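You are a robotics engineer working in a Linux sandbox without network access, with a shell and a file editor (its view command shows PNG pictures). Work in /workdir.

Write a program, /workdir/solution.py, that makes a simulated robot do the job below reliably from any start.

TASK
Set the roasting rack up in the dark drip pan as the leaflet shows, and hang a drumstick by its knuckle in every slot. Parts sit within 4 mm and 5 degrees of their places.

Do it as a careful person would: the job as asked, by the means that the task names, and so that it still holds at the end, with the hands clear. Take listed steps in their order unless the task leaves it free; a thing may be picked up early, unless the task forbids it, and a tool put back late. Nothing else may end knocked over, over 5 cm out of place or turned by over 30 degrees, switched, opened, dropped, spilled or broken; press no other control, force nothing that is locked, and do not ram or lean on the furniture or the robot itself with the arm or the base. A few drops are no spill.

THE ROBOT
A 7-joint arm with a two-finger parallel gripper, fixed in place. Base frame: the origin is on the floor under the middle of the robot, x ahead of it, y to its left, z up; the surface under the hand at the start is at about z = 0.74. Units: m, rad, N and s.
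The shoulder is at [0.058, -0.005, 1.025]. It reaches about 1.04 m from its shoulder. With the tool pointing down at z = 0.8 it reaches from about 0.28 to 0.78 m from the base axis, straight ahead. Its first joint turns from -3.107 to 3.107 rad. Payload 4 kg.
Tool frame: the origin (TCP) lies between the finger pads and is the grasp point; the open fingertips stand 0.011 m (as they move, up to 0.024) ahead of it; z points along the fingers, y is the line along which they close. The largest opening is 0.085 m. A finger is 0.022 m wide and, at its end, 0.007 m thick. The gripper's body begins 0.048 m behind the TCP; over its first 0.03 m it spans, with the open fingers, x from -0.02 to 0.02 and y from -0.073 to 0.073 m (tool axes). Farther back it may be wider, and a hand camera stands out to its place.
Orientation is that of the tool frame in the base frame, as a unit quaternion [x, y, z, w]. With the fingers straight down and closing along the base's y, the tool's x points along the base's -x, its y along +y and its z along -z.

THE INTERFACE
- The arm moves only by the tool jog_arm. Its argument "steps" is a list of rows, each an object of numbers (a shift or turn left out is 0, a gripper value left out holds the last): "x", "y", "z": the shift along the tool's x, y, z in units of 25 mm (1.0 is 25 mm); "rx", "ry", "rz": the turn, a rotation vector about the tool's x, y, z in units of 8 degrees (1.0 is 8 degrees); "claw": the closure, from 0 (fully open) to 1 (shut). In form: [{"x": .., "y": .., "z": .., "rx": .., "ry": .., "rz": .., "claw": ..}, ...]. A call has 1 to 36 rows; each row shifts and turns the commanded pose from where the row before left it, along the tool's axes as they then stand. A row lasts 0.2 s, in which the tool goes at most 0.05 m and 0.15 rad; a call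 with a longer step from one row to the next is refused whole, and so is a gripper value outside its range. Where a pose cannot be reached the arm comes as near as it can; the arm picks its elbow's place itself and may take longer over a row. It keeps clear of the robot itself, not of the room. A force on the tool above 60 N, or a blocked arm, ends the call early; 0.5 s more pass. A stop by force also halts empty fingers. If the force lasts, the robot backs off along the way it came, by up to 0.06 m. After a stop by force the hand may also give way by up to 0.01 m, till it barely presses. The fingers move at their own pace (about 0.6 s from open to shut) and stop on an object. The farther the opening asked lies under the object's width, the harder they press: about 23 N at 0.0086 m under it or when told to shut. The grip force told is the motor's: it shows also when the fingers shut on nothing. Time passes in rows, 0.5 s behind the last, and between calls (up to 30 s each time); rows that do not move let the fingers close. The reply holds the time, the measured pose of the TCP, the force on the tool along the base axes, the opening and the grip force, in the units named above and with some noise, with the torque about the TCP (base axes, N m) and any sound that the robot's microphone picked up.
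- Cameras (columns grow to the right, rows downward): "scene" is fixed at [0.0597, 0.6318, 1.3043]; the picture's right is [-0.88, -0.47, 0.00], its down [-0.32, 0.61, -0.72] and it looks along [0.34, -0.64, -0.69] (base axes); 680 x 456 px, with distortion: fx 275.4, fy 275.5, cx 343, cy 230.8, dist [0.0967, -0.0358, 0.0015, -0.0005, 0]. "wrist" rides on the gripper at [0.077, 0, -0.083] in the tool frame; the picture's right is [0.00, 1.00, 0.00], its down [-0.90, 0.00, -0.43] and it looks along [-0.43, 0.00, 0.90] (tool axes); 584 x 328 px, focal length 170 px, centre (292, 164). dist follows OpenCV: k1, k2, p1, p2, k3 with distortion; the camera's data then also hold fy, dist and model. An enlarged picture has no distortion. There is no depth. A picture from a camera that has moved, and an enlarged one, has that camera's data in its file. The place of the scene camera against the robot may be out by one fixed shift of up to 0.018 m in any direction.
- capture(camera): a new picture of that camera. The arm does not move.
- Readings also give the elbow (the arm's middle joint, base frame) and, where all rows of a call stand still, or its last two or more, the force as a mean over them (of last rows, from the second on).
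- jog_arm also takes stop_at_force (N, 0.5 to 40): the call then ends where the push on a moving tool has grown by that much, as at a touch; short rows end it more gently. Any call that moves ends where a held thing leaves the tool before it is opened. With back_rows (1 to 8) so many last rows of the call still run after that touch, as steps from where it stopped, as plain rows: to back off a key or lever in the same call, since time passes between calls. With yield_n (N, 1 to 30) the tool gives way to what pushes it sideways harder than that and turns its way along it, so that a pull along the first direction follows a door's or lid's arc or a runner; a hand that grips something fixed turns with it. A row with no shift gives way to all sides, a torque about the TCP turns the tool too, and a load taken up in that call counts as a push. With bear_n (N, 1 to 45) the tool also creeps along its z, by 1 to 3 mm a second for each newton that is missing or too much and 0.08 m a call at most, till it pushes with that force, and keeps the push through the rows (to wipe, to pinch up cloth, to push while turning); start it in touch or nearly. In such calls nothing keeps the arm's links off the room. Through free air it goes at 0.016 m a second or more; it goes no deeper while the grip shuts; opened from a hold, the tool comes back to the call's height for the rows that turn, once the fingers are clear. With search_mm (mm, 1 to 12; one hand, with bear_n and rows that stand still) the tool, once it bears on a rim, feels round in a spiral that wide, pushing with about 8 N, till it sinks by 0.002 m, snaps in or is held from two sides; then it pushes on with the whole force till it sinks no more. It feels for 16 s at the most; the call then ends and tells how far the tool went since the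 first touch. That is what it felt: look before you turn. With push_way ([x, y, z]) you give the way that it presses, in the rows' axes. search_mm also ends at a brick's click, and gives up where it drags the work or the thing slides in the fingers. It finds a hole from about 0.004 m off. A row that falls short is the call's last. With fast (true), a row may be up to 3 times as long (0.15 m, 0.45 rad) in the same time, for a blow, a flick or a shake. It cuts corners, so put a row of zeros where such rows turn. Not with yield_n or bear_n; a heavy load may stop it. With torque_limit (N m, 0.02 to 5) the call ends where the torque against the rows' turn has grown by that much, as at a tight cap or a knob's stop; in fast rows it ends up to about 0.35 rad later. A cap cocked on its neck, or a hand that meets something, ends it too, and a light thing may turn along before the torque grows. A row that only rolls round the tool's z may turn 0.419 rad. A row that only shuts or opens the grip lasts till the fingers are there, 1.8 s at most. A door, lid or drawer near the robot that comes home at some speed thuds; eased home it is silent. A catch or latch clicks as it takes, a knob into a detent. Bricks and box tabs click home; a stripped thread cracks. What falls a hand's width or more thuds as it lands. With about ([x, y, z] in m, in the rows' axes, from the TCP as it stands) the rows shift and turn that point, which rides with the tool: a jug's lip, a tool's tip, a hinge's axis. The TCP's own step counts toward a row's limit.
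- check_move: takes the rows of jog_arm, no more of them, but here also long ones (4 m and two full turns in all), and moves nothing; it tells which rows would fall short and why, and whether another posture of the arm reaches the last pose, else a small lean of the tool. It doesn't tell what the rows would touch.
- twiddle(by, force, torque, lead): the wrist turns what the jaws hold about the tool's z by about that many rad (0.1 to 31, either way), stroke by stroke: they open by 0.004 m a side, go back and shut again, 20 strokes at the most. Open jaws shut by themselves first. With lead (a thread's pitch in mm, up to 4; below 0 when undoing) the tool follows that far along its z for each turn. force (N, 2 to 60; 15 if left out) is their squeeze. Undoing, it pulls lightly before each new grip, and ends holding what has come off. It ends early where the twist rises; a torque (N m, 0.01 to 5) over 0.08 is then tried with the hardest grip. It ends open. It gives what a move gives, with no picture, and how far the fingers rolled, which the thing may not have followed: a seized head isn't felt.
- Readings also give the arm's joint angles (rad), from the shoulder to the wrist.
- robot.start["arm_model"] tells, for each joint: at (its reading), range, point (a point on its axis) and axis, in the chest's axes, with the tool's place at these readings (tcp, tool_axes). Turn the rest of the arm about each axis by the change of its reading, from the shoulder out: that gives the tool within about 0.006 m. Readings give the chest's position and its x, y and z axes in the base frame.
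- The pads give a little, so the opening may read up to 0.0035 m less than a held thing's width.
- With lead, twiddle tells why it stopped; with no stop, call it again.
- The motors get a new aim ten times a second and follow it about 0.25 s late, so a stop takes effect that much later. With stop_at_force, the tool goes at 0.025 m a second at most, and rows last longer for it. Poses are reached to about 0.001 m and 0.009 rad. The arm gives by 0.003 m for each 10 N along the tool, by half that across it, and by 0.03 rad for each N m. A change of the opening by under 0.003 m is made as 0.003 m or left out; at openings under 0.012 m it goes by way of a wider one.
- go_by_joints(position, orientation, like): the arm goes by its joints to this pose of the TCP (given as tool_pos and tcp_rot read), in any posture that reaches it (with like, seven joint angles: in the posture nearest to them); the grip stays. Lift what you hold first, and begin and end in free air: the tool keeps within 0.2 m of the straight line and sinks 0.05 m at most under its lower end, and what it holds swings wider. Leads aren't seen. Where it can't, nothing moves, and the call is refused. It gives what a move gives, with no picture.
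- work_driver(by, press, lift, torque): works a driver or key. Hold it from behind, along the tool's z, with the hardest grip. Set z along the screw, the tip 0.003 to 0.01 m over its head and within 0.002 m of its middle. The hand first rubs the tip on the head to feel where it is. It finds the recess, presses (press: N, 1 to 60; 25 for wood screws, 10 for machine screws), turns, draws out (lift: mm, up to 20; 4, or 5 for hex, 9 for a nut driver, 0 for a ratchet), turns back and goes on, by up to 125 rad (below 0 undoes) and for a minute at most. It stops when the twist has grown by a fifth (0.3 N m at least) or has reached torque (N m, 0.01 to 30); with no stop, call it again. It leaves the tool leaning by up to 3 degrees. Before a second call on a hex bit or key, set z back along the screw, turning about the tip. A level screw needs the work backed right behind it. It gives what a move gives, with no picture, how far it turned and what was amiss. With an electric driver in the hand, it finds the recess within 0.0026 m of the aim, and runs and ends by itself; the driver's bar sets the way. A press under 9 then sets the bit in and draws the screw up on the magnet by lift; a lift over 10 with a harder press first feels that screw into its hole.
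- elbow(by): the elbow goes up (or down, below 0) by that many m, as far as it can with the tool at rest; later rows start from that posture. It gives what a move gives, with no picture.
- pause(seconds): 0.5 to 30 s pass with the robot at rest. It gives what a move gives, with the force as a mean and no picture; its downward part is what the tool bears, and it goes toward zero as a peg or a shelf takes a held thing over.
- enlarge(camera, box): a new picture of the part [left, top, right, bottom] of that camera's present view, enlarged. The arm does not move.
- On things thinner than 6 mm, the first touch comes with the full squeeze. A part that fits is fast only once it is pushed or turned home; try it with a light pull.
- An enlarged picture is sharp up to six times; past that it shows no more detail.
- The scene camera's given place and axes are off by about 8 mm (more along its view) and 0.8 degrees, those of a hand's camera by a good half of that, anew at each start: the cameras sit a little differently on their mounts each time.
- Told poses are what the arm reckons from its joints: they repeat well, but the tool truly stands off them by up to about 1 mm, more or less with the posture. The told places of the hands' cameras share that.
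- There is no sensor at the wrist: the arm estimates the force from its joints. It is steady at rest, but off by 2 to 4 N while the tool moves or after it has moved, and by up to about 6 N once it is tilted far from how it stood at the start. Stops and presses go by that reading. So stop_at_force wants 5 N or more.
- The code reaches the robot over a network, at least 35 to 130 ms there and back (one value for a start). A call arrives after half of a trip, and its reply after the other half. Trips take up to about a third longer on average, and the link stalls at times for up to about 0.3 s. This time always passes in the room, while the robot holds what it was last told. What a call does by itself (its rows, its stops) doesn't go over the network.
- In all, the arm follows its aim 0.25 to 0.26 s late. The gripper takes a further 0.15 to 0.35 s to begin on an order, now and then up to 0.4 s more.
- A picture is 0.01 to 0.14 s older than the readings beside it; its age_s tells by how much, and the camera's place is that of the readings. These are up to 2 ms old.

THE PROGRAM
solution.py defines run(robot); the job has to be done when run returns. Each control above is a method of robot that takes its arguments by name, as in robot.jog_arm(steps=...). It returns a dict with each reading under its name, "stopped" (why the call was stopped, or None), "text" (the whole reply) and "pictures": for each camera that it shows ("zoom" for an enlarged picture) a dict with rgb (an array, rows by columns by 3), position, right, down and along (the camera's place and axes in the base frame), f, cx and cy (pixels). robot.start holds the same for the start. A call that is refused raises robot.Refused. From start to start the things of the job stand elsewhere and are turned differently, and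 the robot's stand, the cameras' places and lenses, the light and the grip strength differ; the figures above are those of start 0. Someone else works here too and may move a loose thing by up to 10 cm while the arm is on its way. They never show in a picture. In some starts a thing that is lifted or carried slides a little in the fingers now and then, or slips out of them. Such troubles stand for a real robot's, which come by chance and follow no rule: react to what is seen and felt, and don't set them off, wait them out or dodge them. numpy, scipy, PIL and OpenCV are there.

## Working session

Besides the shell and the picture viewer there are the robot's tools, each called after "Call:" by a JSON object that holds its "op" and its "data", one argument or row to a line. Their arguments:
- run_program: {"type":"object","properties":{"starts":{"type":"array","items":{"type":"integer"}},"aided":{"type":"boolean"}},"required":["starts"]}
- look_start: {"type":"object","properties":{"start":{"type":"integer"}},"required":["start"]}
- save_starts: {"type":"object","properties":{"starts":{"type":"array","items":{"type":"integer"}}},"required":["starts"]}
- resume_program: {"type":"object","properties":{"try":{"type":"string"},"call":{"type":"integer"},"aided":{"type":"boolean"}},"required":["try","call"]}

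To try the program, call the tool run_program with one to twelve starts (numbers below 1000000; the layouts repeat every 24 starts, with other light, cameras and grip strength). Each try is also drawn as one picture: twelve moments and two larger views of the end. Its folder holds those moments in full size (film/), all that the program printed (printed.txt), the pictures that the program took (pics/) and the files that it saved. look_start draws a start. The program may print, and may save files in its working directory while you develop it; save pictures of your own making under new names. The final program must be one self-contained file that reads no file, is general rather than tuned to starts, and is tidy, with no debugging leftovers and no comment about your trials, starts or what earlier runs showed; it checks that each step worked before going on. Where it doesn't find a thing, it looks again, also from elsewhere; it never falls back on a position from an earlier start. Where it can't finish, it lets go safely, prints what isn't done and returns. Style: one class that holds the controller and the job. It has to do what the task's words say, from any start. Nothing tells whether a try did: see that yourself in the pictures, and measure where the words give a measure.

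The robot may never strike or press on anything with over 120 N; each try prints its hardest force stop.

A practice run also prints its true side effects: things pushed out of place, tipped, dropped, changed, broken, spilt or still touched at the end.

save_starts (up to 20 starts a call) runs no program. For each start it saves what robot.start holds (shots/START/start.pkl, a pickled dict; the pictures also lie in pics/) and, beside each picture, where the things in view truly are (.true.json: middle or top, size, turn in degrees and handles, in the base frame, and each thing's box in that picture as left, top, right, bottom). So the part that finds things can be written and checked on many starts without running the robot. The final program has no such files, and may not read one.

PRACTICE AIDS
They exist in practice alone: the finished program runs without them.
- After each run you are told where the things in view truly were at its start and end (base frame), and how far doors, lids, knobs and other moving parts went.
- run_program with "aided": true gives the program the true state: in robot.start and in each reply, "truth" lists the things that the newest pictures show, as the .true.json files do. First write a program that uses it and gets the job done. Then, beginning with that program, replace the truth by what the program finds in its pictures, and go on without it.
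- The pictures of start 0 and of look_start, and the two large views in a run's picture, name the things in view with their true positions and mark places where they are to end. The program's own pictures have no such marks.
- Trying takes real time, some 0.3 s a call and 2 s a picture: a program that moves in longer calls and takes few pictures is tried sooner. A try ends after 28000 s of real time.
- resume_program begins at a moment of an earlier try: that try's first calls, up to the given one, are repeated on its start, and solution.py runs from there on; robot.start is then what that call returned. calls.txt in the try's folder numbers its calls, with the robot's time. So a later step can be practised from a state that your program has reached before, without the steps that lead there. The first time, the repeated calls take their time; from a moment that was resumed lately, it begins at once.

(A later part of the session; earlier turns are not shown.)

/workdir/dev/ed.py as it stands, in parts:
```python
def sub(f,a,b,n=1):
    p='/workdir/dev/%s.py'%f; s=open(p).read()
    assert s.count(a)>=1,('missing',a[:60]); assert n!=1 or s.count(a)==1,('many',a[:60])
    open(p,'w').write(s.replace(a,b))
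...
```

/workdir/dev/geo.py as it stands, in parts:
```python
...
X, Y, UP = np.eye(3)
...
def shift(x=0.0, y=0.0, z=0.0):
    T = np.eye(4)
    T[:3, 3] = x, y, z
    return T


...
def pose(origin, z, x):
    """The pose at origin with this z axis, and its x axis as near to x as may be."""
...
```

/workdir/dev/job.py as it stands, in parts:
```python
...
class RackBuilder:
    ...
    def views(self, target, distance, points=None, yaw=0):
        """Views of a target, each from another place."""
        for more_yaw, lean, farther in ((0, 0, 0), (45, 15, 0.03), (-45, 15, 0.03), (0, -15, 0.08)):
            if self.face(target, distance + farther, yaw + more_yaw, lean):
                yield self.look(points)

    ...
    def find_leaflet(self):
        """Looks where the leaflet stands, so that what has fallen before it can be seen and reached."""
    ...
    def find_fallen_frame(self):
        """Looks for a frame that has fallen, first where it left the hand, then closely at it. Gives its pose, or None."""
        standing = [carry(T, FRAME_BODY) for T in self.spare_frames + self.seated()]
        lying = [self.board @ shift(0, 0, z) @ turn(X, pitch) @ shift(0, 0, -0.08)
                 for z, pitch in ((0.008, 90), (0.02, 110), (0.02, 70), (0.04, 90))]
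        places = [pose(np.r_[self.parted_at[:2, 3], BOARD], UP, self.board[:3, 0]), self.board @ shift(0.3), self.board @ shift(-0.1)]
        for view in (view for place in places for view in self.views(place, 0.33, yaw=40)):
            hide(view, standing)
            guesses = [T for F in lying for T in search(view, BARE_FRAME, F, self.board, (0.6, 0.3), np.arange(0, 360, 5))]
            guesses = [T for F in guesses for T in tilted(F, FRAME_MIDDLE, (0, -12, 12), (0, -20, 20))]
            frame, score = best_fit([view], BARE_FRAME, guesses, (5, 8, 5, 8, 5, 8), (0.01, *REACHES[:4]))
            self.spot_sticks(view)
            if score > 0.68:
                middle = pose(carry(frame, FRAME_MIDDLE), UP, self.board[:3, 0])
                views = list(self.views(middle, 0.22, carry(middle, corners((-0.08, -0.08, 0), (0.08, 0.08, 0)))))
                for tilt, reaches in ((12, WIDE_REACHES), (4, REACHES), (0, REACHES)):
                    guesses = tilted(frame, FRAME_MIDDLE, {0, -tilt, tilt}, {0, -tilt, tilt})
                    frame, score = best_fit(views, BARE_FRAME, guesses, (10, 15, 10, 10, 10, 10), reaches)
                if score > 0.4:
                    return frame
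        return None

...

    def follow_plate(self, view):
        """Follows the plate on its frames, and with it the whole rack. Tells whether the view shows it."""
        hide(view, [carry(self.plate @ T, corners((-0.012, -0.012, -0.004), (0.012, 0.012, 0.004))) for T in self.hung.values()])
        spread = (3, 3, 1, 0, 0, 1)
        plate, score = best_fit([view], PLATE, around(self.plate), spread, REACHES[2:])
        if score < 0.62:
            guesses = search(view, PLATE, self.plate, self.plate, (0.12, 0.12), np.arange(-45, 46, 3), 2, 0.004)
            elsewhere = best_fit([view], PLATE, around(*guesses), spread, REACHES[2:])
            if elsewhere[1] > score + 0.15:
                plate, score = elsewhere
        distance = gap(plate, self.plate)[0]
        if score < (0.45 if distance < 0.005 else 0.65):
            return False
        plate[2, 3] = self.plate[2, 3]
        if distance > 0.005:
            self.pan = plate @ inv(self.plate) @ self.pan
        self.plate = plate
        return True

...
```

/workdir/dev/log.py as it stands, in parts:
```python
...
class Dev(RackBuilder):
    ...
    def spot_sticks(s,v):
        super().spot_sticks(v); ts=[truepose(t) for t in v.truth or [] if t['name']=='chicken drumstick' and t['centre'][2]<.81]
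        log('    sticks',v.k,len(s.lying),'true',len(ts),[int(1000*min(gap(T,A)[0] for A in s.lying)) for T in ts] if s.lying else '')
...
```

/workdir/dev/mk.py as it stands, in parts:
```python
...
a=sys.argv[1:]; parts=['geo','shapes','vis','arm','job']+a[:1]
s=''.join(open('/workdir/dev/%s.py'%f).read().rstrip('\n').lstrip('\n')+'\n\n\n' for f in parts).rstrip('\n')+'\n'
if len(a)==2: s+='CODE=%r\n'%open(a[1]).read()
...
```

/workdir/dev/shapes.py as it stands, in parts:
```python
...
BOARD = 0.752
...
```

```bash
cd /workdir && sed -n 560,894p dev/job.py
```

```text
        self.jog(moved(down, -0.005 * UP), step=0.005, stop_at_force=8)
        self.take_anew(down)
        self.back_out()
        self.go(before)

    def take_anew(self, down):
        """Loosens the fingers, so that the frame settles on its feet between them, and shuts them at this pose."""
        self.grip(self.width + 0.007)
        self.jog(down, step=0.005, stop_at_force=8)
        self.grip(0)

    def measure_frame(self, thing, slides, spread):
        """Looks how the frame sits in the fingers, by a part of its outline. Gives the share of that which shows."""
        frame = self.tool @ inv(self.held.grasp)
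        guesses, outline = [frame @ slide for slide in slides], thing.outline(UP)[0]
        view = self.look(swept(outline, guesses))
        view.free[2:-2, 2:-2] = 1
        frame, score = best_fit([view], thing, guesses, spread, (0.003, 0.002, 0.001, 0.0007))
        if score > 0.45:
            self.held.grasp = inv(frame) @ self.tool
        return score

    def set_plate(self):
        if len(self.frames) < 2:
            raise RuntimeError("a frame is missing")
        self.grip(0.04)
        self.pick_plate()
        if not self.seat_plate():
            self.put_down()
            self.find_rack()
            raise RuntimeError("the plate doesn't go onto the pins")
        self.centre_plate()

    def pick_plate(self):
        if not any(self.spot_plate(view) for x in (-0.33, -0.1, 0.2) for view in self.views(self.board @ shift(x), 0.38)):
            raise RuntimeError("the plate isn't in sight")
        for _ in range(3):
            expected = self.plate
            grasps = [expected @ turn(UP, yaw) @ PLATE_GRASP for yaw in (0, 180)]
            grasp = max(grasps, key=lambda T: min(posture(self.arm, [moved(T, 0.13 * UP), T])[1], 0.3) + 0.1 * T[:3, 0] @ self.pan[:3, 1])
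            self.plate = expected = grasp @ inv(PLATE_GRASP)
            self.travel(moved(grasp, 0.13 * UP), grasp)
            if not self.spot_plate(self.look()):
                raise RuntimeError("the plate isn't where it was")
            distance, angle = gap(self.plate, expected)
            if distance < 0.015 and angle < 8:
                break
        else:
            raise RuntimeError("the plate doesn't stay in place")
        grasp, self.way_out = self.plate @ PLATE_GRASP, moved(self.plate @ PLATE_GRASP, 0.07 * UP)
        self.go(moved(grasp, 0.04 * self.plate[:3, 2]))
        self.go(grasp, stop_at_force=10)
        self.take(self.plate, PLATE.outline(UP)[0], 0, (0.009, 0.015))
        self.plate = None
        self.back_out()

    def seat_plate(self):
        """Lowers the held plate over the pins. Tells whether it came to lie on the frames."""
        pins = np.mean([carry(frame, (0, 0, 0.133))[1] for frame in self.frames.values()])
        for x, y in ((0, 0), (0, 0), (0, 0.003), (0, -0.003), (0.002, 0), (-0.002, 0)):
            seats = [self.pan @ shift(x, y + pins) @ PLATE_SEAT @ turn(UP, yaw) for yaw in (0, 180)]
            seat = max(seats, key=lambda T: min(posture(self.arm, [T @ PLATE_GRASP])[1], 0.3) + 0.1 * T[:3, 1] @ self.pan[:3, 1])
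            self.measure_plate()
            self.travel(moved(seat @ self.held.grasp, 0.05 * UP), seat @ self.held.grasp)
            self.measure_plate()
            down = seat @ self.held.grasp
            self.go(moved(down, 0.02 * UP))
            self.way_out = moved(down, 0.05 * UP)
            touched = self.jog(moved(down, 0.015 * UP), moved(down, -0.008 * UP), step=0.005, stop_at_force=10)
            self.measure_plate()
            plate = inv(seat) @ self.tool @ inv(self.held.grasp)
            if touched and carry(plate, corners(*PLATE_BOXES[0]))[:, 2].max() < 0.006:
                self.plate = seat
                self.release(0.03)
                self.back_out()
                return True
            self.back_out()
        return False

    def measure_plate(self):
        """Looks how the plate sits in the fingers."""
        plate = self.tool @ inv(self.held.grasp)
        slid = [plate @ shift(0, 0, 0.012 - drop) @ turn(X, pitch) @ shift(0, 0, -0.012) for drop in (0, 0.005) for pitch in (0, -4, 4, -9, 9)]
        plate, score = best_fit([self.look()], PLATE, slid, (1, 3, 3, 3, 1, 1))
        if score < 0.5:
            raise RuntimeError("the plate doesn't show in the fingers")
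        self.held.grasp = inv(plate) @ self.tool

    def check_plate(self):
        """Looks at the plate from both sides, and gives its shift and turn from its place on the pan."""
        views = []
        for yaw in (-70, 70):
            self.face(self.pan @ shift(0, 0, 0.06), 0.32, yaw, 30)
            hidden = [carry(self.plate, corners(*PLATE_BOXES[0]))] + [carry(T, SKIN) for T in self.room().sticks]
            views.append(self.look(carry(self.pan, corners((-0.085, -0.1425, 0), (0.085, 0.1425, 0.13)))))
        plate, score = best_fit(views, PLATE, around(self.plate), (3, 3, 3, 2, 2, 2), REACHES[1:4])
        for view in views:
            hide(view, hidden)
        pan, pan_score = best_fit(views, RIM, around(self.pan), (5, 5, 0, 0, 0, 2), REACHES[1:])
        if pan_score < 0.5:
            raise RuntimeError("the pan isn't where it was")
        self.pan = pan
        off = untwist(inv(self.pan @ PLATE_SEAT) @ (plate if plate[:3, 1] @ self.pan[:3, 1] > 0 else plate @ turn(UP, 180)))
        if score < 0.5 or abs(off[2]) > 0.004 or np.degrees(np.abs(off[3:]).max()) > 2:
            raise RuntimeError("the plate doesn't sit on the frames")
        self.plate = self.pan @ PLATE_SEAT @ twist(off * (1, 1, 0, 0, 0, 1))
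        return off

    def centre_plate(self):
        """Shifts the plate to the middle of its play, with its weight taken off the frames, which would rock along."""
        handle, lift = shift(0, 0, 0.008) @ turn(UP, 90), 0.004 + 0.0004 * len(self.hung)
        for leeway in (0.0014, 0.0017, 0.002, 0.003):
            off = self.check_plate()
            if np.linalg.norm(off[:2]) < leeway:
                return
            way = [self.plate @ shift(*-part * off[:2], z) @ handle for part, z in ((0, 0), (0, lift), (1, lift), (1, 0))]
            self.nudge(way, 0.022, 0.008)
        raise RuntimeError("the plate doesn't stay in the middle")

    def nudge(self, way, opening, pinch):
        """Pinches from above, across the y of the first of some poses, what stands there, and takes it through the others."""
        grasps = [shift(0, 0, finger_tip(pinch)) @ pose((0, 0, 0), -UP, ahead * X) for ahead in (1, -1)]
        ways = [[moved(way[0] @ grasp, 0.04 * UP)] + [T @ grasp for T in way] for grasp in grasps]
        over, first, *rest = max(ways, key=lambda poses: posture(self.arm, poses)[1])
        self.grip(opening)
        self.travel(over, first, *rest)
        self.way_out = self.tool
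        self.go(between(over, first, 0.5))
        self.go(first, step=0.01, stop_at_force=6)
        self.grip(pinch)
        aside = shift((inv(first) @ self.tool)[0, 3])
        self.jog(*(T @ aside for T in rest), step=0.002)
        self.grip(opening)
        self.way_out = moved(self.tool, 0.04 * UP)
        self.back_out()

    # ------------------------------------------------------------ the drumsticks

    def fill(self, side):
        """Hangs a drumstick in each slot of a side. Tells whether those that hang are set right."""
        for _ in range(3):
            for y in SLOTS:
                self.attempt("a drumstick", self.hang, side, y)
            right = [self.attempt("a knuckle", self.set_knuckle, side, y, tries=2) for y in SLOTS if (side, y) in self.hung]
            if all((side, y) in self.hung for y in SLOTS):
                break
        return all(right)

    def hang(self, side, y):
        if (side, y) in self.hung:
            return
        self.pick_stick(side)
        plan, grasp = self.aim_at_slot(side, y), self.held.grasp
        self.go(moved(plan.down, 0.04 * plan.outward + 0.005 * UP))
        self.way_out = moved(plan.down, 0.06 * plan.outward + 0.005 * UP)
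        self.go(moved(plan.down, 0.005 * UP), step=0.01, stop_at_force=7)
        self.measure_stick(self.look())
        slid = (self.tool @ inv(self.held.grasp) @ KNUCKLE_AT - self.tool @ inv(grasp) @ KNUCKLE_AT)[:3, 3]
        if np.linalg.norm(slid) > 0.008:
            raise RuntimeError("it slid in the fingers")
        self.go(moved(plan.down, (0.001 - slid[2]) * UP))
        self.release(0.051)
        self.hung[side, y], self.way_out = inv(self.plate) @ plan.down @ inv(grasp) @ KNUCKLE_AT, self.tool @ HAND_BACK
        self.back_out()
        self.set_knuckle(side, y)

    def aim_at_slot(self, side, y):
        """Brings the held drumstick before a slot, and plans the hanging by a look at both from there."""
        plan = self.plan_hang(side, y)
        for _ in range(3):
            self.travel(*plan.way)
            view, expected = self.look(), self.plate
            self.measure_stick(view)
            hide(view, [carry(self.tool @ inv(self.held.grasp), SKIN)])
            if not self.follow_plate(view) or gap(self.plate, expected)[0] > 0.015:
                raise RuntimeError("the plate isn't where it was")
            plan = self.plan_hang(side, y)
            if gap(plan.down, self.tool)[1] < 14 and all(nearest_posture(self.arm, T, self.joints) is not None for T in plan.way):
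                return plan
        raise RuntimeError("it doesn't stay still in the fingers")

    def pick_stick(self, side):
        """Takes a drumstick and lifts it. One that can't be taken as the hanging needs is only brought into the open."""
        plan = None
        for _ in range(4):
            views = (view for x in (0.22, -0.22, 0.4, -0.4, 0) for view in self.views(self.board @ shift(side * x), 0.34))
            while len(self.lying) + len(self.hung) < 8 and (view := next(views, None)):
                self.spot_sticks(view)
            expected = self.plan_pick(side, plan)
            self.grip(expected.hold.opening)
            self.travel(expected.over, expected.down)
            self.spot_sticks(self.look())
            plan = self.plan_pick(side, expected) if self.lying else None
            if plan and plan.hold is expected.hold and gap(plan.down, expected.down)[0] < 0.015 and gap(plan.down, expected.down)[1] < 15:
                break
        else:
            raise RuntimeError("the drumsticks don't stay in place")
        self.lying, self.way_out = [T for T in self.lying if T is not plan.stick], plan.over
        self.go(between(plan.over, plan.down, 0.5))
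        self.go(plan.down, step=0.02, stop_at_force=10)
        self.take(plan.stick, SKIN, plan.hold.shut, plan.hold.widths)
        lack = (self.width - plan.hold.shut) * (FIRM_GRIP / max(self.squeeze, 1) - 1)
        if lack > 0.0012:
            self.release(plan.hold.opening)
            self.take(plan.stick, SKIN, plan.hold.shut - min(lack, 0.003), plan.hold.widths)
        self.back_out()
        if not plan.handy:
            across = carry(inv(self.pan) @ self.tool @ inv(self.held.grasp), SKIN)[:, 0]
            way = np.sign(carry(inv(self.pan), self.tool[:3, 3])[0])
            self.go(moved(self.tool, way * max(0.11 - (way * across).min(), 0) * self.pan[:3, 0]), step=0.015)
            raise RuntimeError("it lay badly and has to be laid down anew")
        self.measure_stick(self.look())

    def plan_pick(self, side, earlier=None):
        """Which drumstick to take next, and how: if there is room, by its belly with the camera over its knuckle."""
        def rank(choice):
            stick, handy = choice
            (x, y, _), knuckle = carry(inv(self.pan) @ stick, ((0, 0, 0), BONE * UP))
            in_the_way = abs(x) < 0.16 or abs(knuckle[0]) < 0.1
            return earlier is None or gap(stick, earlier.stick)[0] > 0.03, not in_the_way, not handy, x * side < 0, -y

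        ways = {True: list(itertools.product([BELLY], (0, 10, -10), [0], (8, 4, 0) if side > 0 else (4, 0))),
                False: list(itertools.product((BELLY, SHANK), (0, 20, -20, 40, -40), (0, 180), (0, -15, 15, -30, 30, -45, 40)))}
        for stick, handy in sorted(itertools.product(self.lying, ways), key=rank):
            room = self.room(without=stick)
            for hold, roll, flip, pitch in ways[handy]:
                down = stick @ hold.at @ turn(UP, roll) @ turn(Y, flip) @ turn(X, pitch) @ hold.grasp
                over, hand = moved(down, 0.08 * (UP if handy else -down[:3, 2])), hand_points(hold.opening)
                way = [between(over, down, part) for part in (0, 0.35, 0.7, 1)]
                if (clearance(room, swept(hand, way)) > 0.001 and clearance(room, swept(hand[hand[:, 2] < -0.03], way)) > 0.008
                        and posture(self.arm, [over, down])[1] > 0.1):
                    return SimpleNamespace(stick=stick, handy=handy, hold=hold, over=over, down=down)
        self.lying = []
        raise RuntimeError("no drumstick is in reach")

    def measure_stick(self, view):
        """Looks how the drumstick sits in the fingers."""
        stick = self.tool @ inv(self.held.grasp)
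        slid = [stick @ shift(0, -abs(pitch) / 6000) @ turn(X, pitch) for pitch in range(-56, 57, 8)]
        stick, score = fit_stick(view, slid, (1, 1.5, 2, 6, 1.5, 2), (0.006, 0.004, 0.003, 0.002, 0.002))
        if score < 0.5:
            raise RuntimeError("the drumstick doesn't show in the fingers")
        self.held.grasp = inv(stick) @ self.tool

    def plan_hang(self, side, y):
        """How to set the held knuckle on a slot, with the drumstick as upright as leaves room for the fingers to open."""
        room, open_room, hand = self.room(), self.room(without=self.plate), hand_points(0.051)
        outward, plans = side * self.plate[:3, 0], []
        for tilt, roll, lean in itertools.product((10, 13, 16, 19, 22, 26), range(-20, 51, 10), (0, -3, 3)):
            slot = self.plate @ shift(side * (KNUCKLE_X + 0.002 - tilt / 4000), y, KNUCKLE_Z) @ turn(X, lean) @ turn(UP, -90 * side)
            stick = slot @ turn(X, tilt) @ turn(UP, -side * roll) @ inv(KNUCKLE_AT)
            down = stick @ self.held.grasp
            way = [moved(down, 0.06 * outward + 0.015 * UP), down, down @ HAND_BACK]
            margin = posture(self.arm, way)[1]
            if margin > 0.08:
                points = swept(hand, [down, moved(down, 0.03 * outward)])
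                free = min(clearance(SimpleNamespace(boxes=room.boxes, sticks=self.lying), points), clearance(room, points) + 0.002,
                           clearance(open_room, swept(SKIN, [stick, moved(stick, 0.015 * outward)])))
                if free > 0.0015:
                    ease = 1000 * min(free, 0.004) + 20 * min(margin, 0.22) - 0.3 * tilt - 0.02 * abs(roll) - 0.15 * abs(lean)
                    ease -= 0.08 * min(gap(down, self.tool)[1], 30)
                    plans.append(SimpleNamespace(ease=ease, way=way, down=down, outward=outward))
        if not plans:
            raise RuntimeError("it can't be hung as it is held")
        return max(plans, key=lambda plan: plan.ease)

    def free_place(self):
        """The tool's pose that lays the held drumstick on the board, clear of the rest and best with its knuckle to the pan."""
        room, hand, plans = self.room(), hand_points(self.width + 0.014), []
        others = SimpleNamespace(boxes=room.boxes[len(TOP_BOXES):], sticks=room.sticks)
        for side, x, y, yaw in itertools.product((-1, 1), (0.215, 0.3), np.arange(-0.11, 0.111, 0.01), (0, 60, -60, 180)):
            stick = self.board @ shift(side * x, y) @ turn(UP, yaw - 90 * side) @ LYING
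            free = min(clearance(others, carry(stick, SKIN)), 0.02)
            plans.append((free - 0.02 * gap(stick, self.held.home)[0] - 0.004 * bool(yaw), stick @ self.held.grasp))
        for _, down in sorted(plans, key=lambda plan: -plan[0]):
            way = [moved(down, 0.06 * UP), down]
            if posture(self.arm, way)[1] > 0.08 and clearance(others, swept(hand, way)) > 0.001:
                return down
        return self.held.home @ self.held.grasp

    def see_knuckle(self, side, y):
        """The pose, in the plate's axes, of what looks most like a knuckle on a slot, and how much it does."""
        slot, spread = self.plate @ shift(side * KNUCKLE_X, y, KNUCKLE_Z), (2, 2, 0, 0, 0, 20)
        view = self.look(carry(slot, corners((-0.025, -0.02, 0), (0.025, 0.02, 0.008))))
        guesses = [slot @ shift(side * x) @ turn(UP, yaw) for x in np.arange(-0.008, 0.017, 0.004) for yaw in (0, 45, 90, 135)]
        knuckle, score = best_fit([view], KNUCKLE, guesses, spread, (0.004, 0.003, 0.002, 0.0015))
        guesses = [knuckle @ turn(UP, yaw) for yaw in (0, -6, 6)]
        return inv(self.plate) @ best_fit([view], KNUCKLE, guesses, spread, (0.001, 0.0007, 0.0005))[0], score

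    def find_knuckle(self, side, y):
        """Looks at a slot from near by and notes its knuckle. Tells whether there is one; it takes two views to deny it."""
        looks = 0
        for view in self.views(self.plate @ shift(side * KNUCKLE_X, y, 0.002), 0.2):
            if self.follow_plate(view):
                (knuckle, score), looks = self.see_knuckle(side, y), looks + 1
                if score > 0.6:
                    self.hung[side, y] = knuckle
                    return True
                if looks == 2:
                    break
        if not looks:
            raise RuntimeError("the plate isn't in sight")
        self.hung.pop((side, y), None)
        return False

    def inspect(self):
        """Looks from above which slots have a knuckle, and from near by where that isn't plainly as expected."""
        if not any(self.follow_plate(view) for view in self.views(self.plate, 0.26, yaw=80)):
            raise RuntimeError("the plate isn't in sight")
        scores = {slot: self.see_knuckle(*slot)[1] for slot in itertools.product((-1, 1), SLOTS)}
        for slot, score in scores.items():
            if score < 0.6 if slot in self.hung else score > 0.4:
                self.find_knuckle(*slot)

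    def set_knuckle(self, side, y):
        """Shifts and turns a knuckle by its flat sides till it lies along its slot, where the leaflet has it."""
        place = shift(side * KNUCKLE_X, y, 0.002)
        for leeway in (1, 1, 1, 1.5, 2):
            if not self.find_knuckle(side, y):
                raise RuntimeError("no knuckle shows on the slot")
            knuckle = self.hung[side, y]
            yaw = (np.degrees(np.arctan2(knuckle[1, 0], knuckle[0, 0])) + 90 + 45 * side) % 180 - 90 - 45 * side
            if abs(knuckle[0, 3] - place[0, 3]) < 0.0014 * leeway and abs(yaw) < 1 + leeway:
                return
            tips = shift(knuckle[0, 3], y, 0.002) @ turn(UP, yaw)
            fingers = carry(tips, corners((-0.011, -0.027, 0.006), (0.011, 0.027, 0.02)))
            if abs(y) > 0.05 or (side * fingers[:, 0]).min() > 0.007:
                self.nudge([self.plate @ tips, self.plate @ place], 0.028, 0.017)
            else:
                self.nudge([self.plate @ shift(*tips[:3, 3]), self.plate @ place @ shift(side * 0.003)], 0.037, 0.023)
        raise RuntimeError("it doesn't stay in its place")


def run(robot):
    RackBuilder(robot).build()
```

```bash
cd /workdir && cat dev/ed.py && python - <<'EOF'
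import sys
sys.path.insert(0,'/workdir/dev')
from ed import *
sub('job','''            views = (view for x in (0.22, -0.22, 0.4, -0.4, 0) for view in self.views(self.board @ shift(side * x), 0.34))
            while len(self.lying) + len(self.hung) < 8 and (view := next(views, None)):
                self.spot_sticks(view)
''','''            self.find_sticks(side)
''')
sub('job','''    def follow_plate(self, view):''','''    def find_sticks(self, side):
        """Looks for the drumsticks that are missing: briefly while others are at hand, else from all sides."""
        if not self.lying and self.leaflet is None:
            self.find_leaflet()
        places = ((0.22, 0), (-0.22, 0), (0, 0.15), (0.4, 0), (-0.4, 0), (0.2, 0.15), (-0.2, 0.15))
        tours = [self.views(place, 0.34) for place in [self.fall_place()] + [self.board @ shift(side * x, y) for x, y in places]]
        for tour in tours * (1 if self.lying else 4):
            if len(self.lying) + len(self.hung) < 8 and (view := next(tour, None)):
                self.spot_sticks(view)

    def fall_place(self):
        """The place on the board under that where a thing last left the hand."""
        return pose(np.r_[self.parted_at[:2, 3], BOARD], UP, self.board[:3, 0])

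    def follow_plate(self, view):''')
sub('job','''places = [pose(np.r_[self.parted_at[:2, 3], BOARD], UP, self.board[:3, 0]), self.board @ shift(0.3), self.board @ shift(-0.1)]''','''places = [self.fall_place(), self.board @ shift(0.3), self.board @ shift(-0.1)]''')
EOF
cat dev/shapes.py; cat dev/t_drop2.py; cat dev/log.py; cat dev/mk.py
```

```text
def sub(f,a,b,n=1):
    p='/workdir/dev/%s.py'%f; s=open(p).read()
    assert s.count(a)>=1,('missing',a[:60]); assert n!=1 or s.count(a)==1,('many',a[:60])
    open(p,'w').write(s.replace(a,b))
def method(f,name,new):
    """replace a def (any indent) by new text ('' deletes)"""
    import re
    p='/workdir/dev/%s.py'%f; s=open(p).read()
    m=re.search(r'^( *)def %s\('%name,s,re.M); ind=m.group(1)
    e=re.search(r'\n+(?=^ {0,%d}\S)'%len(ind),s[m.end():],re.M); end=m.end()+e.start() if e else len(s)
    if new: s=s[:m.start()]+new.strip('\n')+s[end:]
    else: s=s[:m.start()]+s[end:].lstrip('\n')
    open(p,'w').write(s)

# ---------------------------------------------------------------- the things
# A shape gives its outline, as points and tangents, for an eye's place in its own axes. Its tint, if it has one, is the
# colour by which it stands out from what lies round it.

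def trace(line, step=0.004):
    """Evenly spaced points and tangents of a line through given points."""
    line = np.array(line, float)
    line = np.c_[line, np.zeros((len(line), 3 - line.shape[1]))]
    run = np.r_[0, np.cumsum(np.linalg.norm(np.diff(line, axis=0), axis=1))]
    marks = np.linspace(0, run[-1], 2 * max(int(run[-1] / step), 1) + 1)[1::2]
    behind, points, ahead = (np.column_stack([np.interp(marks + d, run, c) for c in line.T]) for d in (-3e-4, 0, 3e-4))
    return points, unit(ahead - behind)


def arc(x, y, start, end, count=9):
    angles = np.radians(np.linspace(start, end, count))
    return np.c_[x * np.cos(angles), y * np.sin(angles)]


def oval(x, y, radius, centre, step):
    """A level rectangle with these half sizes and round corners, anticlockwise."""
    ring = np.vstack([arc(radius, radius, 90 * k, 90 * k + 90) + (a * (x - radius), b * (y - radius))
                      for k, (a, b) in enumerate(((1, 1), (-1, 1), (-1, -1), (1, -1)))])
    points, along = trace([*ring, ring[0]], step)
    return points + centre, along


def joined(*lines):
    return tuple(np.vstack(part) for part in zip(*lines))


def box_edges(low, high, eye, step):
    """The edges of a box that the eye sees."""
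    ends, lines = np.array([low, high]), []
    facing = np.array([eye < ends[0], eye > ends[1]])
    for k, m, n in itertools.product(range(3), (0, 1), (0, 1)):
        i, j = (k + 1) % 3, (k + 2) % 3
        if facing[m, i] or facing[n, j]:
            line = ends.copy()
            line[:, i], line[:, j] = ends[m, i], ends[n, j]
            lines.append(trace(line, step))
    return lines


def shape(outline, tint=None):
    return SimpleNamespace(outline=outline if callable(outline) else lambda eye: outline, tint=tint)


# The pan's origin is under its middle, on the board.
BOARD = 0.752
SOCKETS = np.array([(x, y, 0.0295) for x in (-0.042, 0.042) for y in (-0.122, 0.122)])
PAN_BOX = ((-0.085, -0.1425, 0), (0.085, 0.1425, 0.02))
PAN_BOXES = [((-0.085, -0.1425, 0), (0.085, 0.1425, 0.002)),
             *(((x, -0.1425, 0), (x + 0.01, 0.1425, 0.02)) for x in (-0.085, 0.075)),
             *(((-0.085, y, 0), (0.085, y + 0.01, 0.02)) for y in (-0.1425, 0.1325))]
RIM = shape(oval(0.0827, 0.1394, 0.0174, (0, 0, 0.0186), 0.006), tint=(-0.58, -0.58, -0.58))

# The pan starts in the middle of the board, which gives the axes for these.
TOP_BOXES = [((-0.44, -0.16, -0.1), (0.44, 0.16, 0)), ((-1, -0.3, -0.1), (1, 1, -0.012))]
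LEAFLET_ZONE = shift(0, 0.176) @ turn(X, -17), (-0.32, 0, 0), (0.32, 0.2, 0.27)

# The leaflet's origin is in the middle of its lower edge, from which its face leans back.
LEAFLET_LEAN, LEAFLET_BOX = turn(X, -20), ((-0.23, -0.008, 0), (0.23, 0.2, 0.29))
LEAFLET = shape(trace(carry(LEAFLET_LEAN, [(-0.21, 0, 0.1), (-0.21, 0, 0), (0.21, 0, 0), (0.21, 0, 0.1)]), 0.008), tint=(-0.5, 0, 1.2))

# The stand's origin is in the middle of its top, a frame's between its feet.
STAND_BOX = ((-0.0575, -0.0575, -0.03), (0.0575, 0.0575, 0))
STAND_HOLES = joined(*(oval(0.004, 0.004, 0.004, (x, y, 0), 0.003) for x in (-0.042, 0.042) for y in (-0.04, 0.04)))
STAND = shape(lambda eye: joined(*box_edges(*STAND_BOX, eye, 0.005), STAND_HOLES))
FRAME_BOXES = [((-0.049, -0.0035, 0.097), (0.049, 0.0035, 0.133)),
               ((-0.045, -0.003, 0), (-0.039, 0.003, 0.097)), ((0.039, -0.003, 0), (0.045, 0.003, 0.097))]


def rod_sides(eye, x, radius, low, high):
    """The sides of a pair of upright rods at x and -x."""
    feet = [(a * x, 0, 0) + b * radius * unit(np.cross(UP, eye - (a * x, 0, 0))) for a in (-1, 1) for b in (-1, 1)]
    return [trace([foot + low * UP, foot + high * UP], 0.003) for foot in feet]


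def frame_outline(eye, sunk):
    """The bar, the pins, and the legs but for the length that is sunk in holes."""
    bar = box_edges((-0.049, -0.0035, 0.097), (0.049, 0.0035, 0.122), eye, 0.003)
    return joined(*bar, *rod_sides(eye, 0.042, 0.003, sunk, 0.092), *rod_sides(eye, 0.03, 0.002, 0.124, 0.129))


def feet_outline(eye):
    tip = np.c_[arc(0.003, 0.003, -70, 70), np.zeros(9)]
    tips = [trace(carry(pose(foot, eye - foot, -UP), tip), 0.0006) for foot in ((-0.042, 0, 0.003), (0.042, 0, 0.003))]
    return joined(*tips, *rod_sides(eye, 0.042, 0.003, 0.003, 0.022))


FRAME, BARE_FRAME = shape(lambda eye: frame_outline(eye, 0.03)), shape(lambda eye: frame_outline(eye, 0.003))
FRAME_FEET = shape(feet_outline)
FRAME_MIDDLE = (0, 0, 0.08)
FRAME_BODY = np.vstack([np.linspace(*corners(*box).reshape(4, 2, 3).swapaxes(0, 1), 4).reshape(-1, 3) for box in FRAME_BOXES])
FRAME_END = shape(joined(trace(arc(0.003, 0.003, 105, 255) - (0.042, 0), 0.0006),
                         *(trace([(-0.042, y, 0.002), (-0.042, y, 0.022)], 0.005) for y in (-0.003, 0.003)),
                         *(trace([(-0.0485, -0.002, z), (-0.0485, 0.002, z)], 0.0006) for z in (0.099, 0.122))))

# The plate's origin is in the middle of its upper face.
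SLOTS = (0.084, 0.028, -0.028, -0.084)
PLATE_BOXES = [((-0.055, -0.135, -0.003), (0.055, 0.135, 0)), ((-0.006, -0.035, 0), (0.006, 0.035, 0.022))]


def plate_edge(side):
    line = [(0, -0.135), *(arc(0.008, 0.008, -90, 0) + (0.047, -0.127))]
    for y in sorted(SLOTS):
        line += [(0.055, y - 0.012), (0.049, y - 0.008), *(arc(0.008, 0.008, 270, 90) + (0.028, y)),
                 (0.049, y + 0.008), (0.055, y + 0.012)]
    return trace(side * np.array([*line, *(arc(0.008, 0.008, 0, 90) + (0.047, 0.127)), (0, 0.135)]))


PLATE = shape(joined(plate_edge(1), plate_edge(-1),
                     *(oval(0.0036, 0.0052, 0.003, (x, y, 0), 0.003) for x in (-0.03, 0.03) for y in (-0.122, 0.122))))

# A drumstick's origin is in its belly, with z toward the knuckle, whose top lies BONE away.
# Its profile: distance from that top, half width (x), half thickness (y), bend of the middle line (x).
BONE = 0.081
DRUM = np.array([(0, 1, 4, 8.5, 13, 17, 23, 34, 42, 51, 59, 68, 77, 85, 93, 101, 108, 114, 120, 123),
                 (4, 9.6, 12.7, 13.5, 11.3, 6.9, 5.9, 7.5, 10, 13.2, 15.9, 18.5, 20.9, 22.3, 22.6, 22.1, 20.9, 18.8, 14.5, 5),
                 (3, 7.3, 9.4, 10, 9.2, 6.4, 5.8, 7, 9.2, 12.1, 15.2, 17.9, 19.5, 20.1, 20.1, 19.8, 19, 17.2, 12.5, 4.5),
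                 (0, 0, 0, 0, 0, 0, 0, 0, -0.3, -0.9, -1.7, -2.4, -2.4, -1.9, -1.2, -0.4, 0.6, 1.1, 1.1, 1.1)]).T / 1000
DRUM_RINGS, DRUM_SLOPES = trace(DRUM[:, :2], 0.0003)
SKIN = np.vstack([np.c_[arc(a, b, 0, 330, 12) + (c, 0), np.full(12, BONE - d)] for d, a, b, c in DRUM])
KNUCKLE_AT = shift(0, 0, BONE - 0.0085)
LYING = shift(0, 0, 0.02) @ turn(X, 96)


def stick_outline(eye):
    d, a = DRUM_RINGS[:, :2].T
    b, c = (np.interp(d, DRUM[:, 0], DRUM[:, k]) for k in (2, 3))
    flare = DRUM_SLOPES[:, 1] / DRUM_SLOPES[:, 0] / a
    facing = (c - eye[0]) / a - 1j * eye[1] / b
    cosine = (flare * (d + eye[2] - BONE) - 1) / np.abs(facing)
    angle = np.angle(facing) + np.outer((1, -1), np.arccos(np.clip(cosine, -1, 1)))
    points = np.stack(np.broadcast_arrays(c + a * np.cos(angle), b * np.sin(angle), BONE - d), -1)
    normals = np.stack(np.broadcast_arrays(np.cos(angle) / a, np.sin(angle) / b, flare), -1)
    points, normals = (v[:, np.abs(cosine) < 1].reshape(-1, 3) for v in (points, normals))
    spacing = np.interp(points[1:, 2], (-0.035, -0.025, 0.055, 0.065), (0.0012, 0.003, 0.003, 0.001))
    run = np.cumsum(np.linalg.norm(np.diff(points, axis=0), axis=1) / spacing)
    kept = np.unique(run.astype(int), return_index=True)[1] + 1
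    return points[kept], unit(np.cross(eye - points, normals))[kept]


def knuckle_outline(eye):
    radii = np.array([0.0143, 0.00965, 0.0085])
    ring = carry(pose((0, 0, 0), eye / radii, X), np.c_[arc(1, 1, 0, 360, 37), np.zeros(37)])
    return trace(ring * radii, 0.002)


def rolled_stick(degrees, tint=None):
    T = turn(UP, degrees)
    return shape(lambda eye: [carry(T, part) for part in stick_outline(carry(inv(T), eye))], tint)


def settled(stick, boxes):
    """The pose in which a drumstick at about this place comes to rest on level boxes."""
    poses = []
    for pitch in range(66, 115, 2):
        T = pose(stick[:3, 3], stick[:3, 2] * (1, 1, 0), np.cross(UP, stick[:3, 2])) @ turn(X, pitch - 90)
        rises = []
        for frame, low, high in boxes:
            q = carry(inv(frame) @ T, SKIN)
            rises.append((high[2] - q[((q[:, :2] > low[:2]) & (q[:, :2] < high[:2])).all(1), 2]).max(initial=-0.02))
        poses.append(moved(T, max(rises) * UP))
    return min(poses, key=lambda T: carry(T, 0.002 * UP)[2])


STICKS = [rolled_stick(degrees) for degrees in (0, 180, 90)]
BRIGHT_STICK = rolled_stick(0, tint=(1.2, 0, 0.2))
KNUCKLE = shape(knuckle_outline, tint=(-0.3, 1.4, 0.5))

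import __main__
run.__globals__['MAXP']=26
rng=np.random.default_rng(int(s.robot.start['pictures']['wrist']['rgb'].sum()))
n=[0]
def slip():
    n[0]+=1; log('    DROP at',np.rint(1000*carry(inv(s.pan),s.tool[:3,3])),'lean %.0f'%np.degrees(np.arccos(-s.tool[2,2])))
    h=s.held; s.held=None; s.grip(s.width+0.012); s.robot.pause(seconds=1); s.grip(0.0365); s.held=h
    if s.width>0.0385: log('    still held'); return
    s.held=None; s.parted_at=s.tool; raise RuntimeError('(drop)')
sw,go=s.swing,s.go
def swing(q,*a):
    if s.held and s.held.body is SKIN and not a and n[0]<5 and rng.random()<0.13:
        sw(s.joints+(q-s.joints)*rng.uniform(0.05,1)); slip()
    sw(q,*a)
def go2(*w,**k):
    if s.held and s.held.body is SKIN and n[0]<5 and sys._getframe(1).f_code.co_name=='hang' and rng.random()<0.05:
        go(between(s.tool,w[-1],rng.uniform(.1,.9)),**k); slip()
    go(*w,**k)
s.swing,s.go=swing,go2
s.build()


# ======================= DEV ONLY
import pickle,sys,time,traceback,builtins
LOG=open('log.txt','w'); np.set_printoptions(precision=1,suppress=True,linewidth=200)
def log(*a): builtins.print(*a,file=LOG,flush=True)
PRINTS=[]
def print(*a):
    PRINTS.append(' '.join(map(str,a))); log('PRINT',*a)
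    if len(PRINTS)>globals().get("MAXP",14): raise KeyboardInterrupt
def truepose(t):
    c=np.array(t['centre'],float); T=shift(*c)@turn(UP,t['yaw']); n=t['name']
    if 'drumstick' in n and 'leaf' not in n: return T@turn(X,t['tilt'])@shift(0,0,0.0615-BONE)
    return T@shift(0,0,-.015 if 'pan' in n else -.0665 if 'leg' in n else -.0095 if 'plate' in n else .015 if 'stand' in n else 0)
def er(A,B):
    return min((untwist(inv(A)@B@turn(UP,a))/MM_DEGREES for a in(0,180)),key=lambda e:np.abs(e[3:]).sum())
_fit,_best,_fitpan=fit,best_fit,fit_pan; DEPTH=[0]; J=[None]
NAMES={id(v):k for k,v in list(globals().items()) if isinstance(v,SimpleNamespace)}; NAMES.update({id(v):'STICK' for v in STICKS+[BRIGHT_STICK]})
TRUE={'LEAFLET':'none','RIM':'dark drip pan','STAND':'frame stand','FRAME':'steel leg frame','FRAME_END':'steel leg frame','BARE_FRAME':'steel leg frame','FRAME_FEET':'steel leg frame','PLATE':'slotted steel plate','STICK':'chicken drumstick','KNUCKLE':'chicken drumstick'}
def report(views,thing,T,s,extra='',a=()):
    n=NAMES[id(thing)]; v=views[-1]; ts=[truepose(t)@(KNUCKLE_AT if n=='KNUCKLE' else np.eye(4)) for t in getattr(v,'truth',None) or [] if t['name']==TRUE[n]]
    if hasattr(v,'k'): J[0].fits.append((v.k,n,T,s))
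    who=sys._getframe(2).f_code.co_name
    if who in('spot_sticks','fit_pan','fit_stick','<genexpr>') and n in('STICK','RIM') or (who=='see_knuckle' and (s<.35 or len(a)>1 and a[-1][0]<.002)): return
    log('    fit',getattr(v,'k','-'),n,who,'%.2f'%s,er(min(ts,key=lambda A:gap(A,T)[0]),T) if ts else T[:3,3]*1000,extra)
def fit(views,thing,T,*a):
    r=_fit(views,thing,T,*a)
    if not DEPTH[0]: report(views,thing,*r)
    return r
def best_fit(views,thing,*a):
    DEPTH[0]+=1; r=_best(views,thing,*a); DEPTH[0]-=1; report(views,thing,*r,a=a); return r
_fs=fit_stick
def fit_stick(view,*a):
    DEPTH[0]+=1; r=_fs(view,*a); DEPTH[0]-=1; report([view],STICKS[0],*r); return r
def fit_pan(views,guess,loose=0.):
    r=_fitpan(views,guess,loose); report(views,RIM,r[0],r[2],untwist(r[1])/MM_DEGREES if loose else ''); return r
class Dev(RackBuilder):
    def read(s,reply):
        s.truth=reply.get('truth') or getattr(s,'truth',None); s.clock=reply['clock']; s.force=reply.get('gripper_force')
        s.calls=getattr(s,'calls',0)+1
        if reply.get('stopped') or reply.get('sound'): log('    STOP',s.clock,reply.get('stopped'),reply.get('sound',''))
        return super().read(reply)
    def look(s,*a,**k):
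        v=super().look(*a,**k); v.truth=s.robot.last.get('truth'); v.k=len(s.pics); p=dict(s.robot.last['pictures'].get('zoom') or s.robot.last['pictures']['wrist'])
        p['jpg']=cv2.imencode('.png',p.pop('rgb'))[1]; p.update(T=s.tool,w=s.width,truth=v.truth,mount=s.mount,who=sys._getframe(1).f_code.co_name,call=s.robot.n); s.pics.append(p)
        if v.truth:
            for t in v.truth:
                same=[o for o in s.seen if o['name']==t['name']]
                if same and t['centre'][2]<.8 and not s.held and min(np.linalg.norm(np.subtract(o['centre'],t['centre'])) for o in same)>.012 and ('drumstick' not in t['name'] or len(same)>=8): log('    MOVED',t['name'],t['centre'],t['yaw'],t['tilt'])
            s.seen+=[t for t in v.truth if t not in s.seen]
        return v
    def spot_sticks(s,v):
        super().spot_sticks(v); ts=[truepose(t) for t in v.truth or [] if t['name']=='chicken drumstick' and t['centre'][2]<.81]
        log('    sticks',v.k,len(s.lying),'true',len(ts),[int(1000*min(gap(T,A)[0] for A in s.lying)) for T in ts] if s.lying else '')
    def inspect(s):
        super().inspect(); log('    knuckles',*['%d,%d:'%(a,b*1000)+'%.1f/%.0f'%(1000*abs(K[0,3]),(np.degrees(np.arctan2(K[1,0],K[0,0]))+45)%180-45) for (a,b),K in s.hung.items()])
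    def take(s,*a):
        super().take(*a); log('    took w %.1f F %s'%(s.width*1000,s.force))
    def measure_stick(s,v):
        super().measure_stick(v); log('    inhand',untwist(BELLY.grasp@inv(s.held.grasp))/MM_DEGREES)
    def plan_hang(s,side,y):
        p=super().plan_hang(side,y); d=p.down; S=inv(s.plate)@d@inv(s.held.grasp); log('    plan tilt %.0f roll %.0f m %.2f'%(np.degrees(np.arccos(S[2,2])),np.degrees(np.arcsin(S[1,1])),posture(s.arm,p.way)[1])); return p
    def grip(s,w):
        super().grip(w)
        if sys._getframe(1).f_code.co_name=='nudge' and s.force>3: log('    pinch w %.1f F %s'%(s.width*1000,s.force))
    def plan_pick(s,*a):
        p=super().plan_pick(*a); log('    pick',np.rint(1000*carry(inv(s.pan),p.stick[:3,3])),'handy' if p.handy else 'belly' if p.hold is BELLY else 'shank','lean %.0f'%np.degrees(np.arccos(-p.down[2,2]))); return p
    def plan_frame(s,*a):
        f,h=super().plan_frame(*a); log('    hold',[x is h for x in FRAME_HOLDS].index(True),np.rint(1000*carry(inv(s.pan),f[:3,3]))); return f,h
    def get_clear(s,room,points,*a):
        c=clearance(room,carry(s.tool,points))
        if c<.005 or a: log('    CLEAR %.1f'%(c*1000),a)
        super().get_clear(room,points,*a)
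    def check_plate(s):
        o=super().check_plate(); log('    plate off',o/MM_DEGREES); return o
def wrap(n):
    f=getattr(Dev,n)
    def g(s,*a,**k):
        log(n,[round(float(x),3) for x in a if isinstance(x,(int,float))],'t=%.0f call=%d'%(s.clock,s.robot.n)); 
        if n in('set_frame','set_plate','hang','set_knuckle','centre_plate'): s.states[s.robot.n]=pickle.dumps({k:getattr(s,k) for k in STATE})
        return f(s,*a,**k)
    setattr(Dev,n,g)
STATE='leaflet arm lens camera mount board pan stand plate spare_frames frames lying hung built'.split()
for n in 'survey set_frame pick_frame seat_frame set_plate pick_plate seat_plate hang set_knuckle nudge centre_plate put_down recover'.split(): wrap(n)
class Proxy:
    def __init__(s,r): s.r=r; s.n=0; s.start=r.start; s.Refused=r.Refused
    def __getattr__(s,n):
        def f(**k):
            s.n+=1
            try: s.last=getattr(s.r,n)(**k)
            except s.Refused as e: log('    REFUSED',n,str(e)[:40],np.round(J[0].joints,2).tolist(),np.round(k.get('like',0),2).tolist(),bool(J[0].held)); raise
            return s.last
        return f
def run(robot):
    t=time.time(); s=Dev.__new__(Dev); J[0]=s; s.pics=[]; s.fits=[]; s.seen=[]; s.states={}
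    try:
        if 'RESUME' in globals():
            s.robot=Proxy(robot); s.robot.n=RESUME[1]; s.held=s.way_out=None; s.parted_at=np.eye(4); s.built=True; s.leaflet=None; s.upset=False; s.patience=30; s.__dict__.update(pickle.loads(RESUME[0])); s.read(robot.start); exec(RESUME[2],dict(globals(),s=s))
        elif 'CODE' in globals(): s.__init__(Proxy(robot)); exec(CODE,dict(globals(),s=s))
        else: s.__init__(Proxy(robot)); s.build()
    except KeyboardInterrupt: pass
    except Exception: builtins.print(traceback.format_exc())
    finally:
        builtins.print(' | '.join(p.replace('Trouble with ','') for p in PRINTS)[:400])
        log('END t=%.0f calls=%d pics=%d real=%.0f cpu=%.0f'%(s.clock,s.robot.n,len(s.pics),time.time()-t,time.process_time()))
        pickle.dump(dict(pics=s.pics,fits=s.fits,states=s.states),open('ex.pkl','wb'))
_jog=Dev.jog
def jog(s,*w,**k):
    r=_jog(s,*w,**k); who=sys._getframe(1).f_code.co_name
    if who in('level_frame','take_anew','seat_frame') and k.get('stop_at_force'): log('    touch',who,'%.1f'%((s.tool[2,3]-w[-1][2,3]-.005)*1000),bool(r),s.robot.last['wrist_force'])
    return r
Dev.jog=jog
# mk.py [log [RUN CALL CODE]]
import sys,pickle,glob
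a=sys.argv[1:]; parts=['geo','shapes','vis','arm','job']+a[:1]
s=''.join(open('/workdir/dev/%s.py'%f).read().rstrip('\n').lstrip('\n')+'\n\n\n' for f in parts).rstrip('\n')+'\n'
if len(a)==2: s+='CODE=%r\n'%open(a[1]).read()
elif len(a)>1:
    st=pickle.load(open(sorted(glob.glob('/workdir/runs/%s*/ex.pkl'%a[1]))[-1],'rb'))['states']
    if int(a[2]) not in st: print('states',list(st))
    s+='RESUME=%r\n'%((st[int(a[2])],int(a[2]),a[3]),)
open('/workdir/solution.py','w').write(s); compile(s,'solution.py','exec'); print(len(s.splitlines()),'lines')
```

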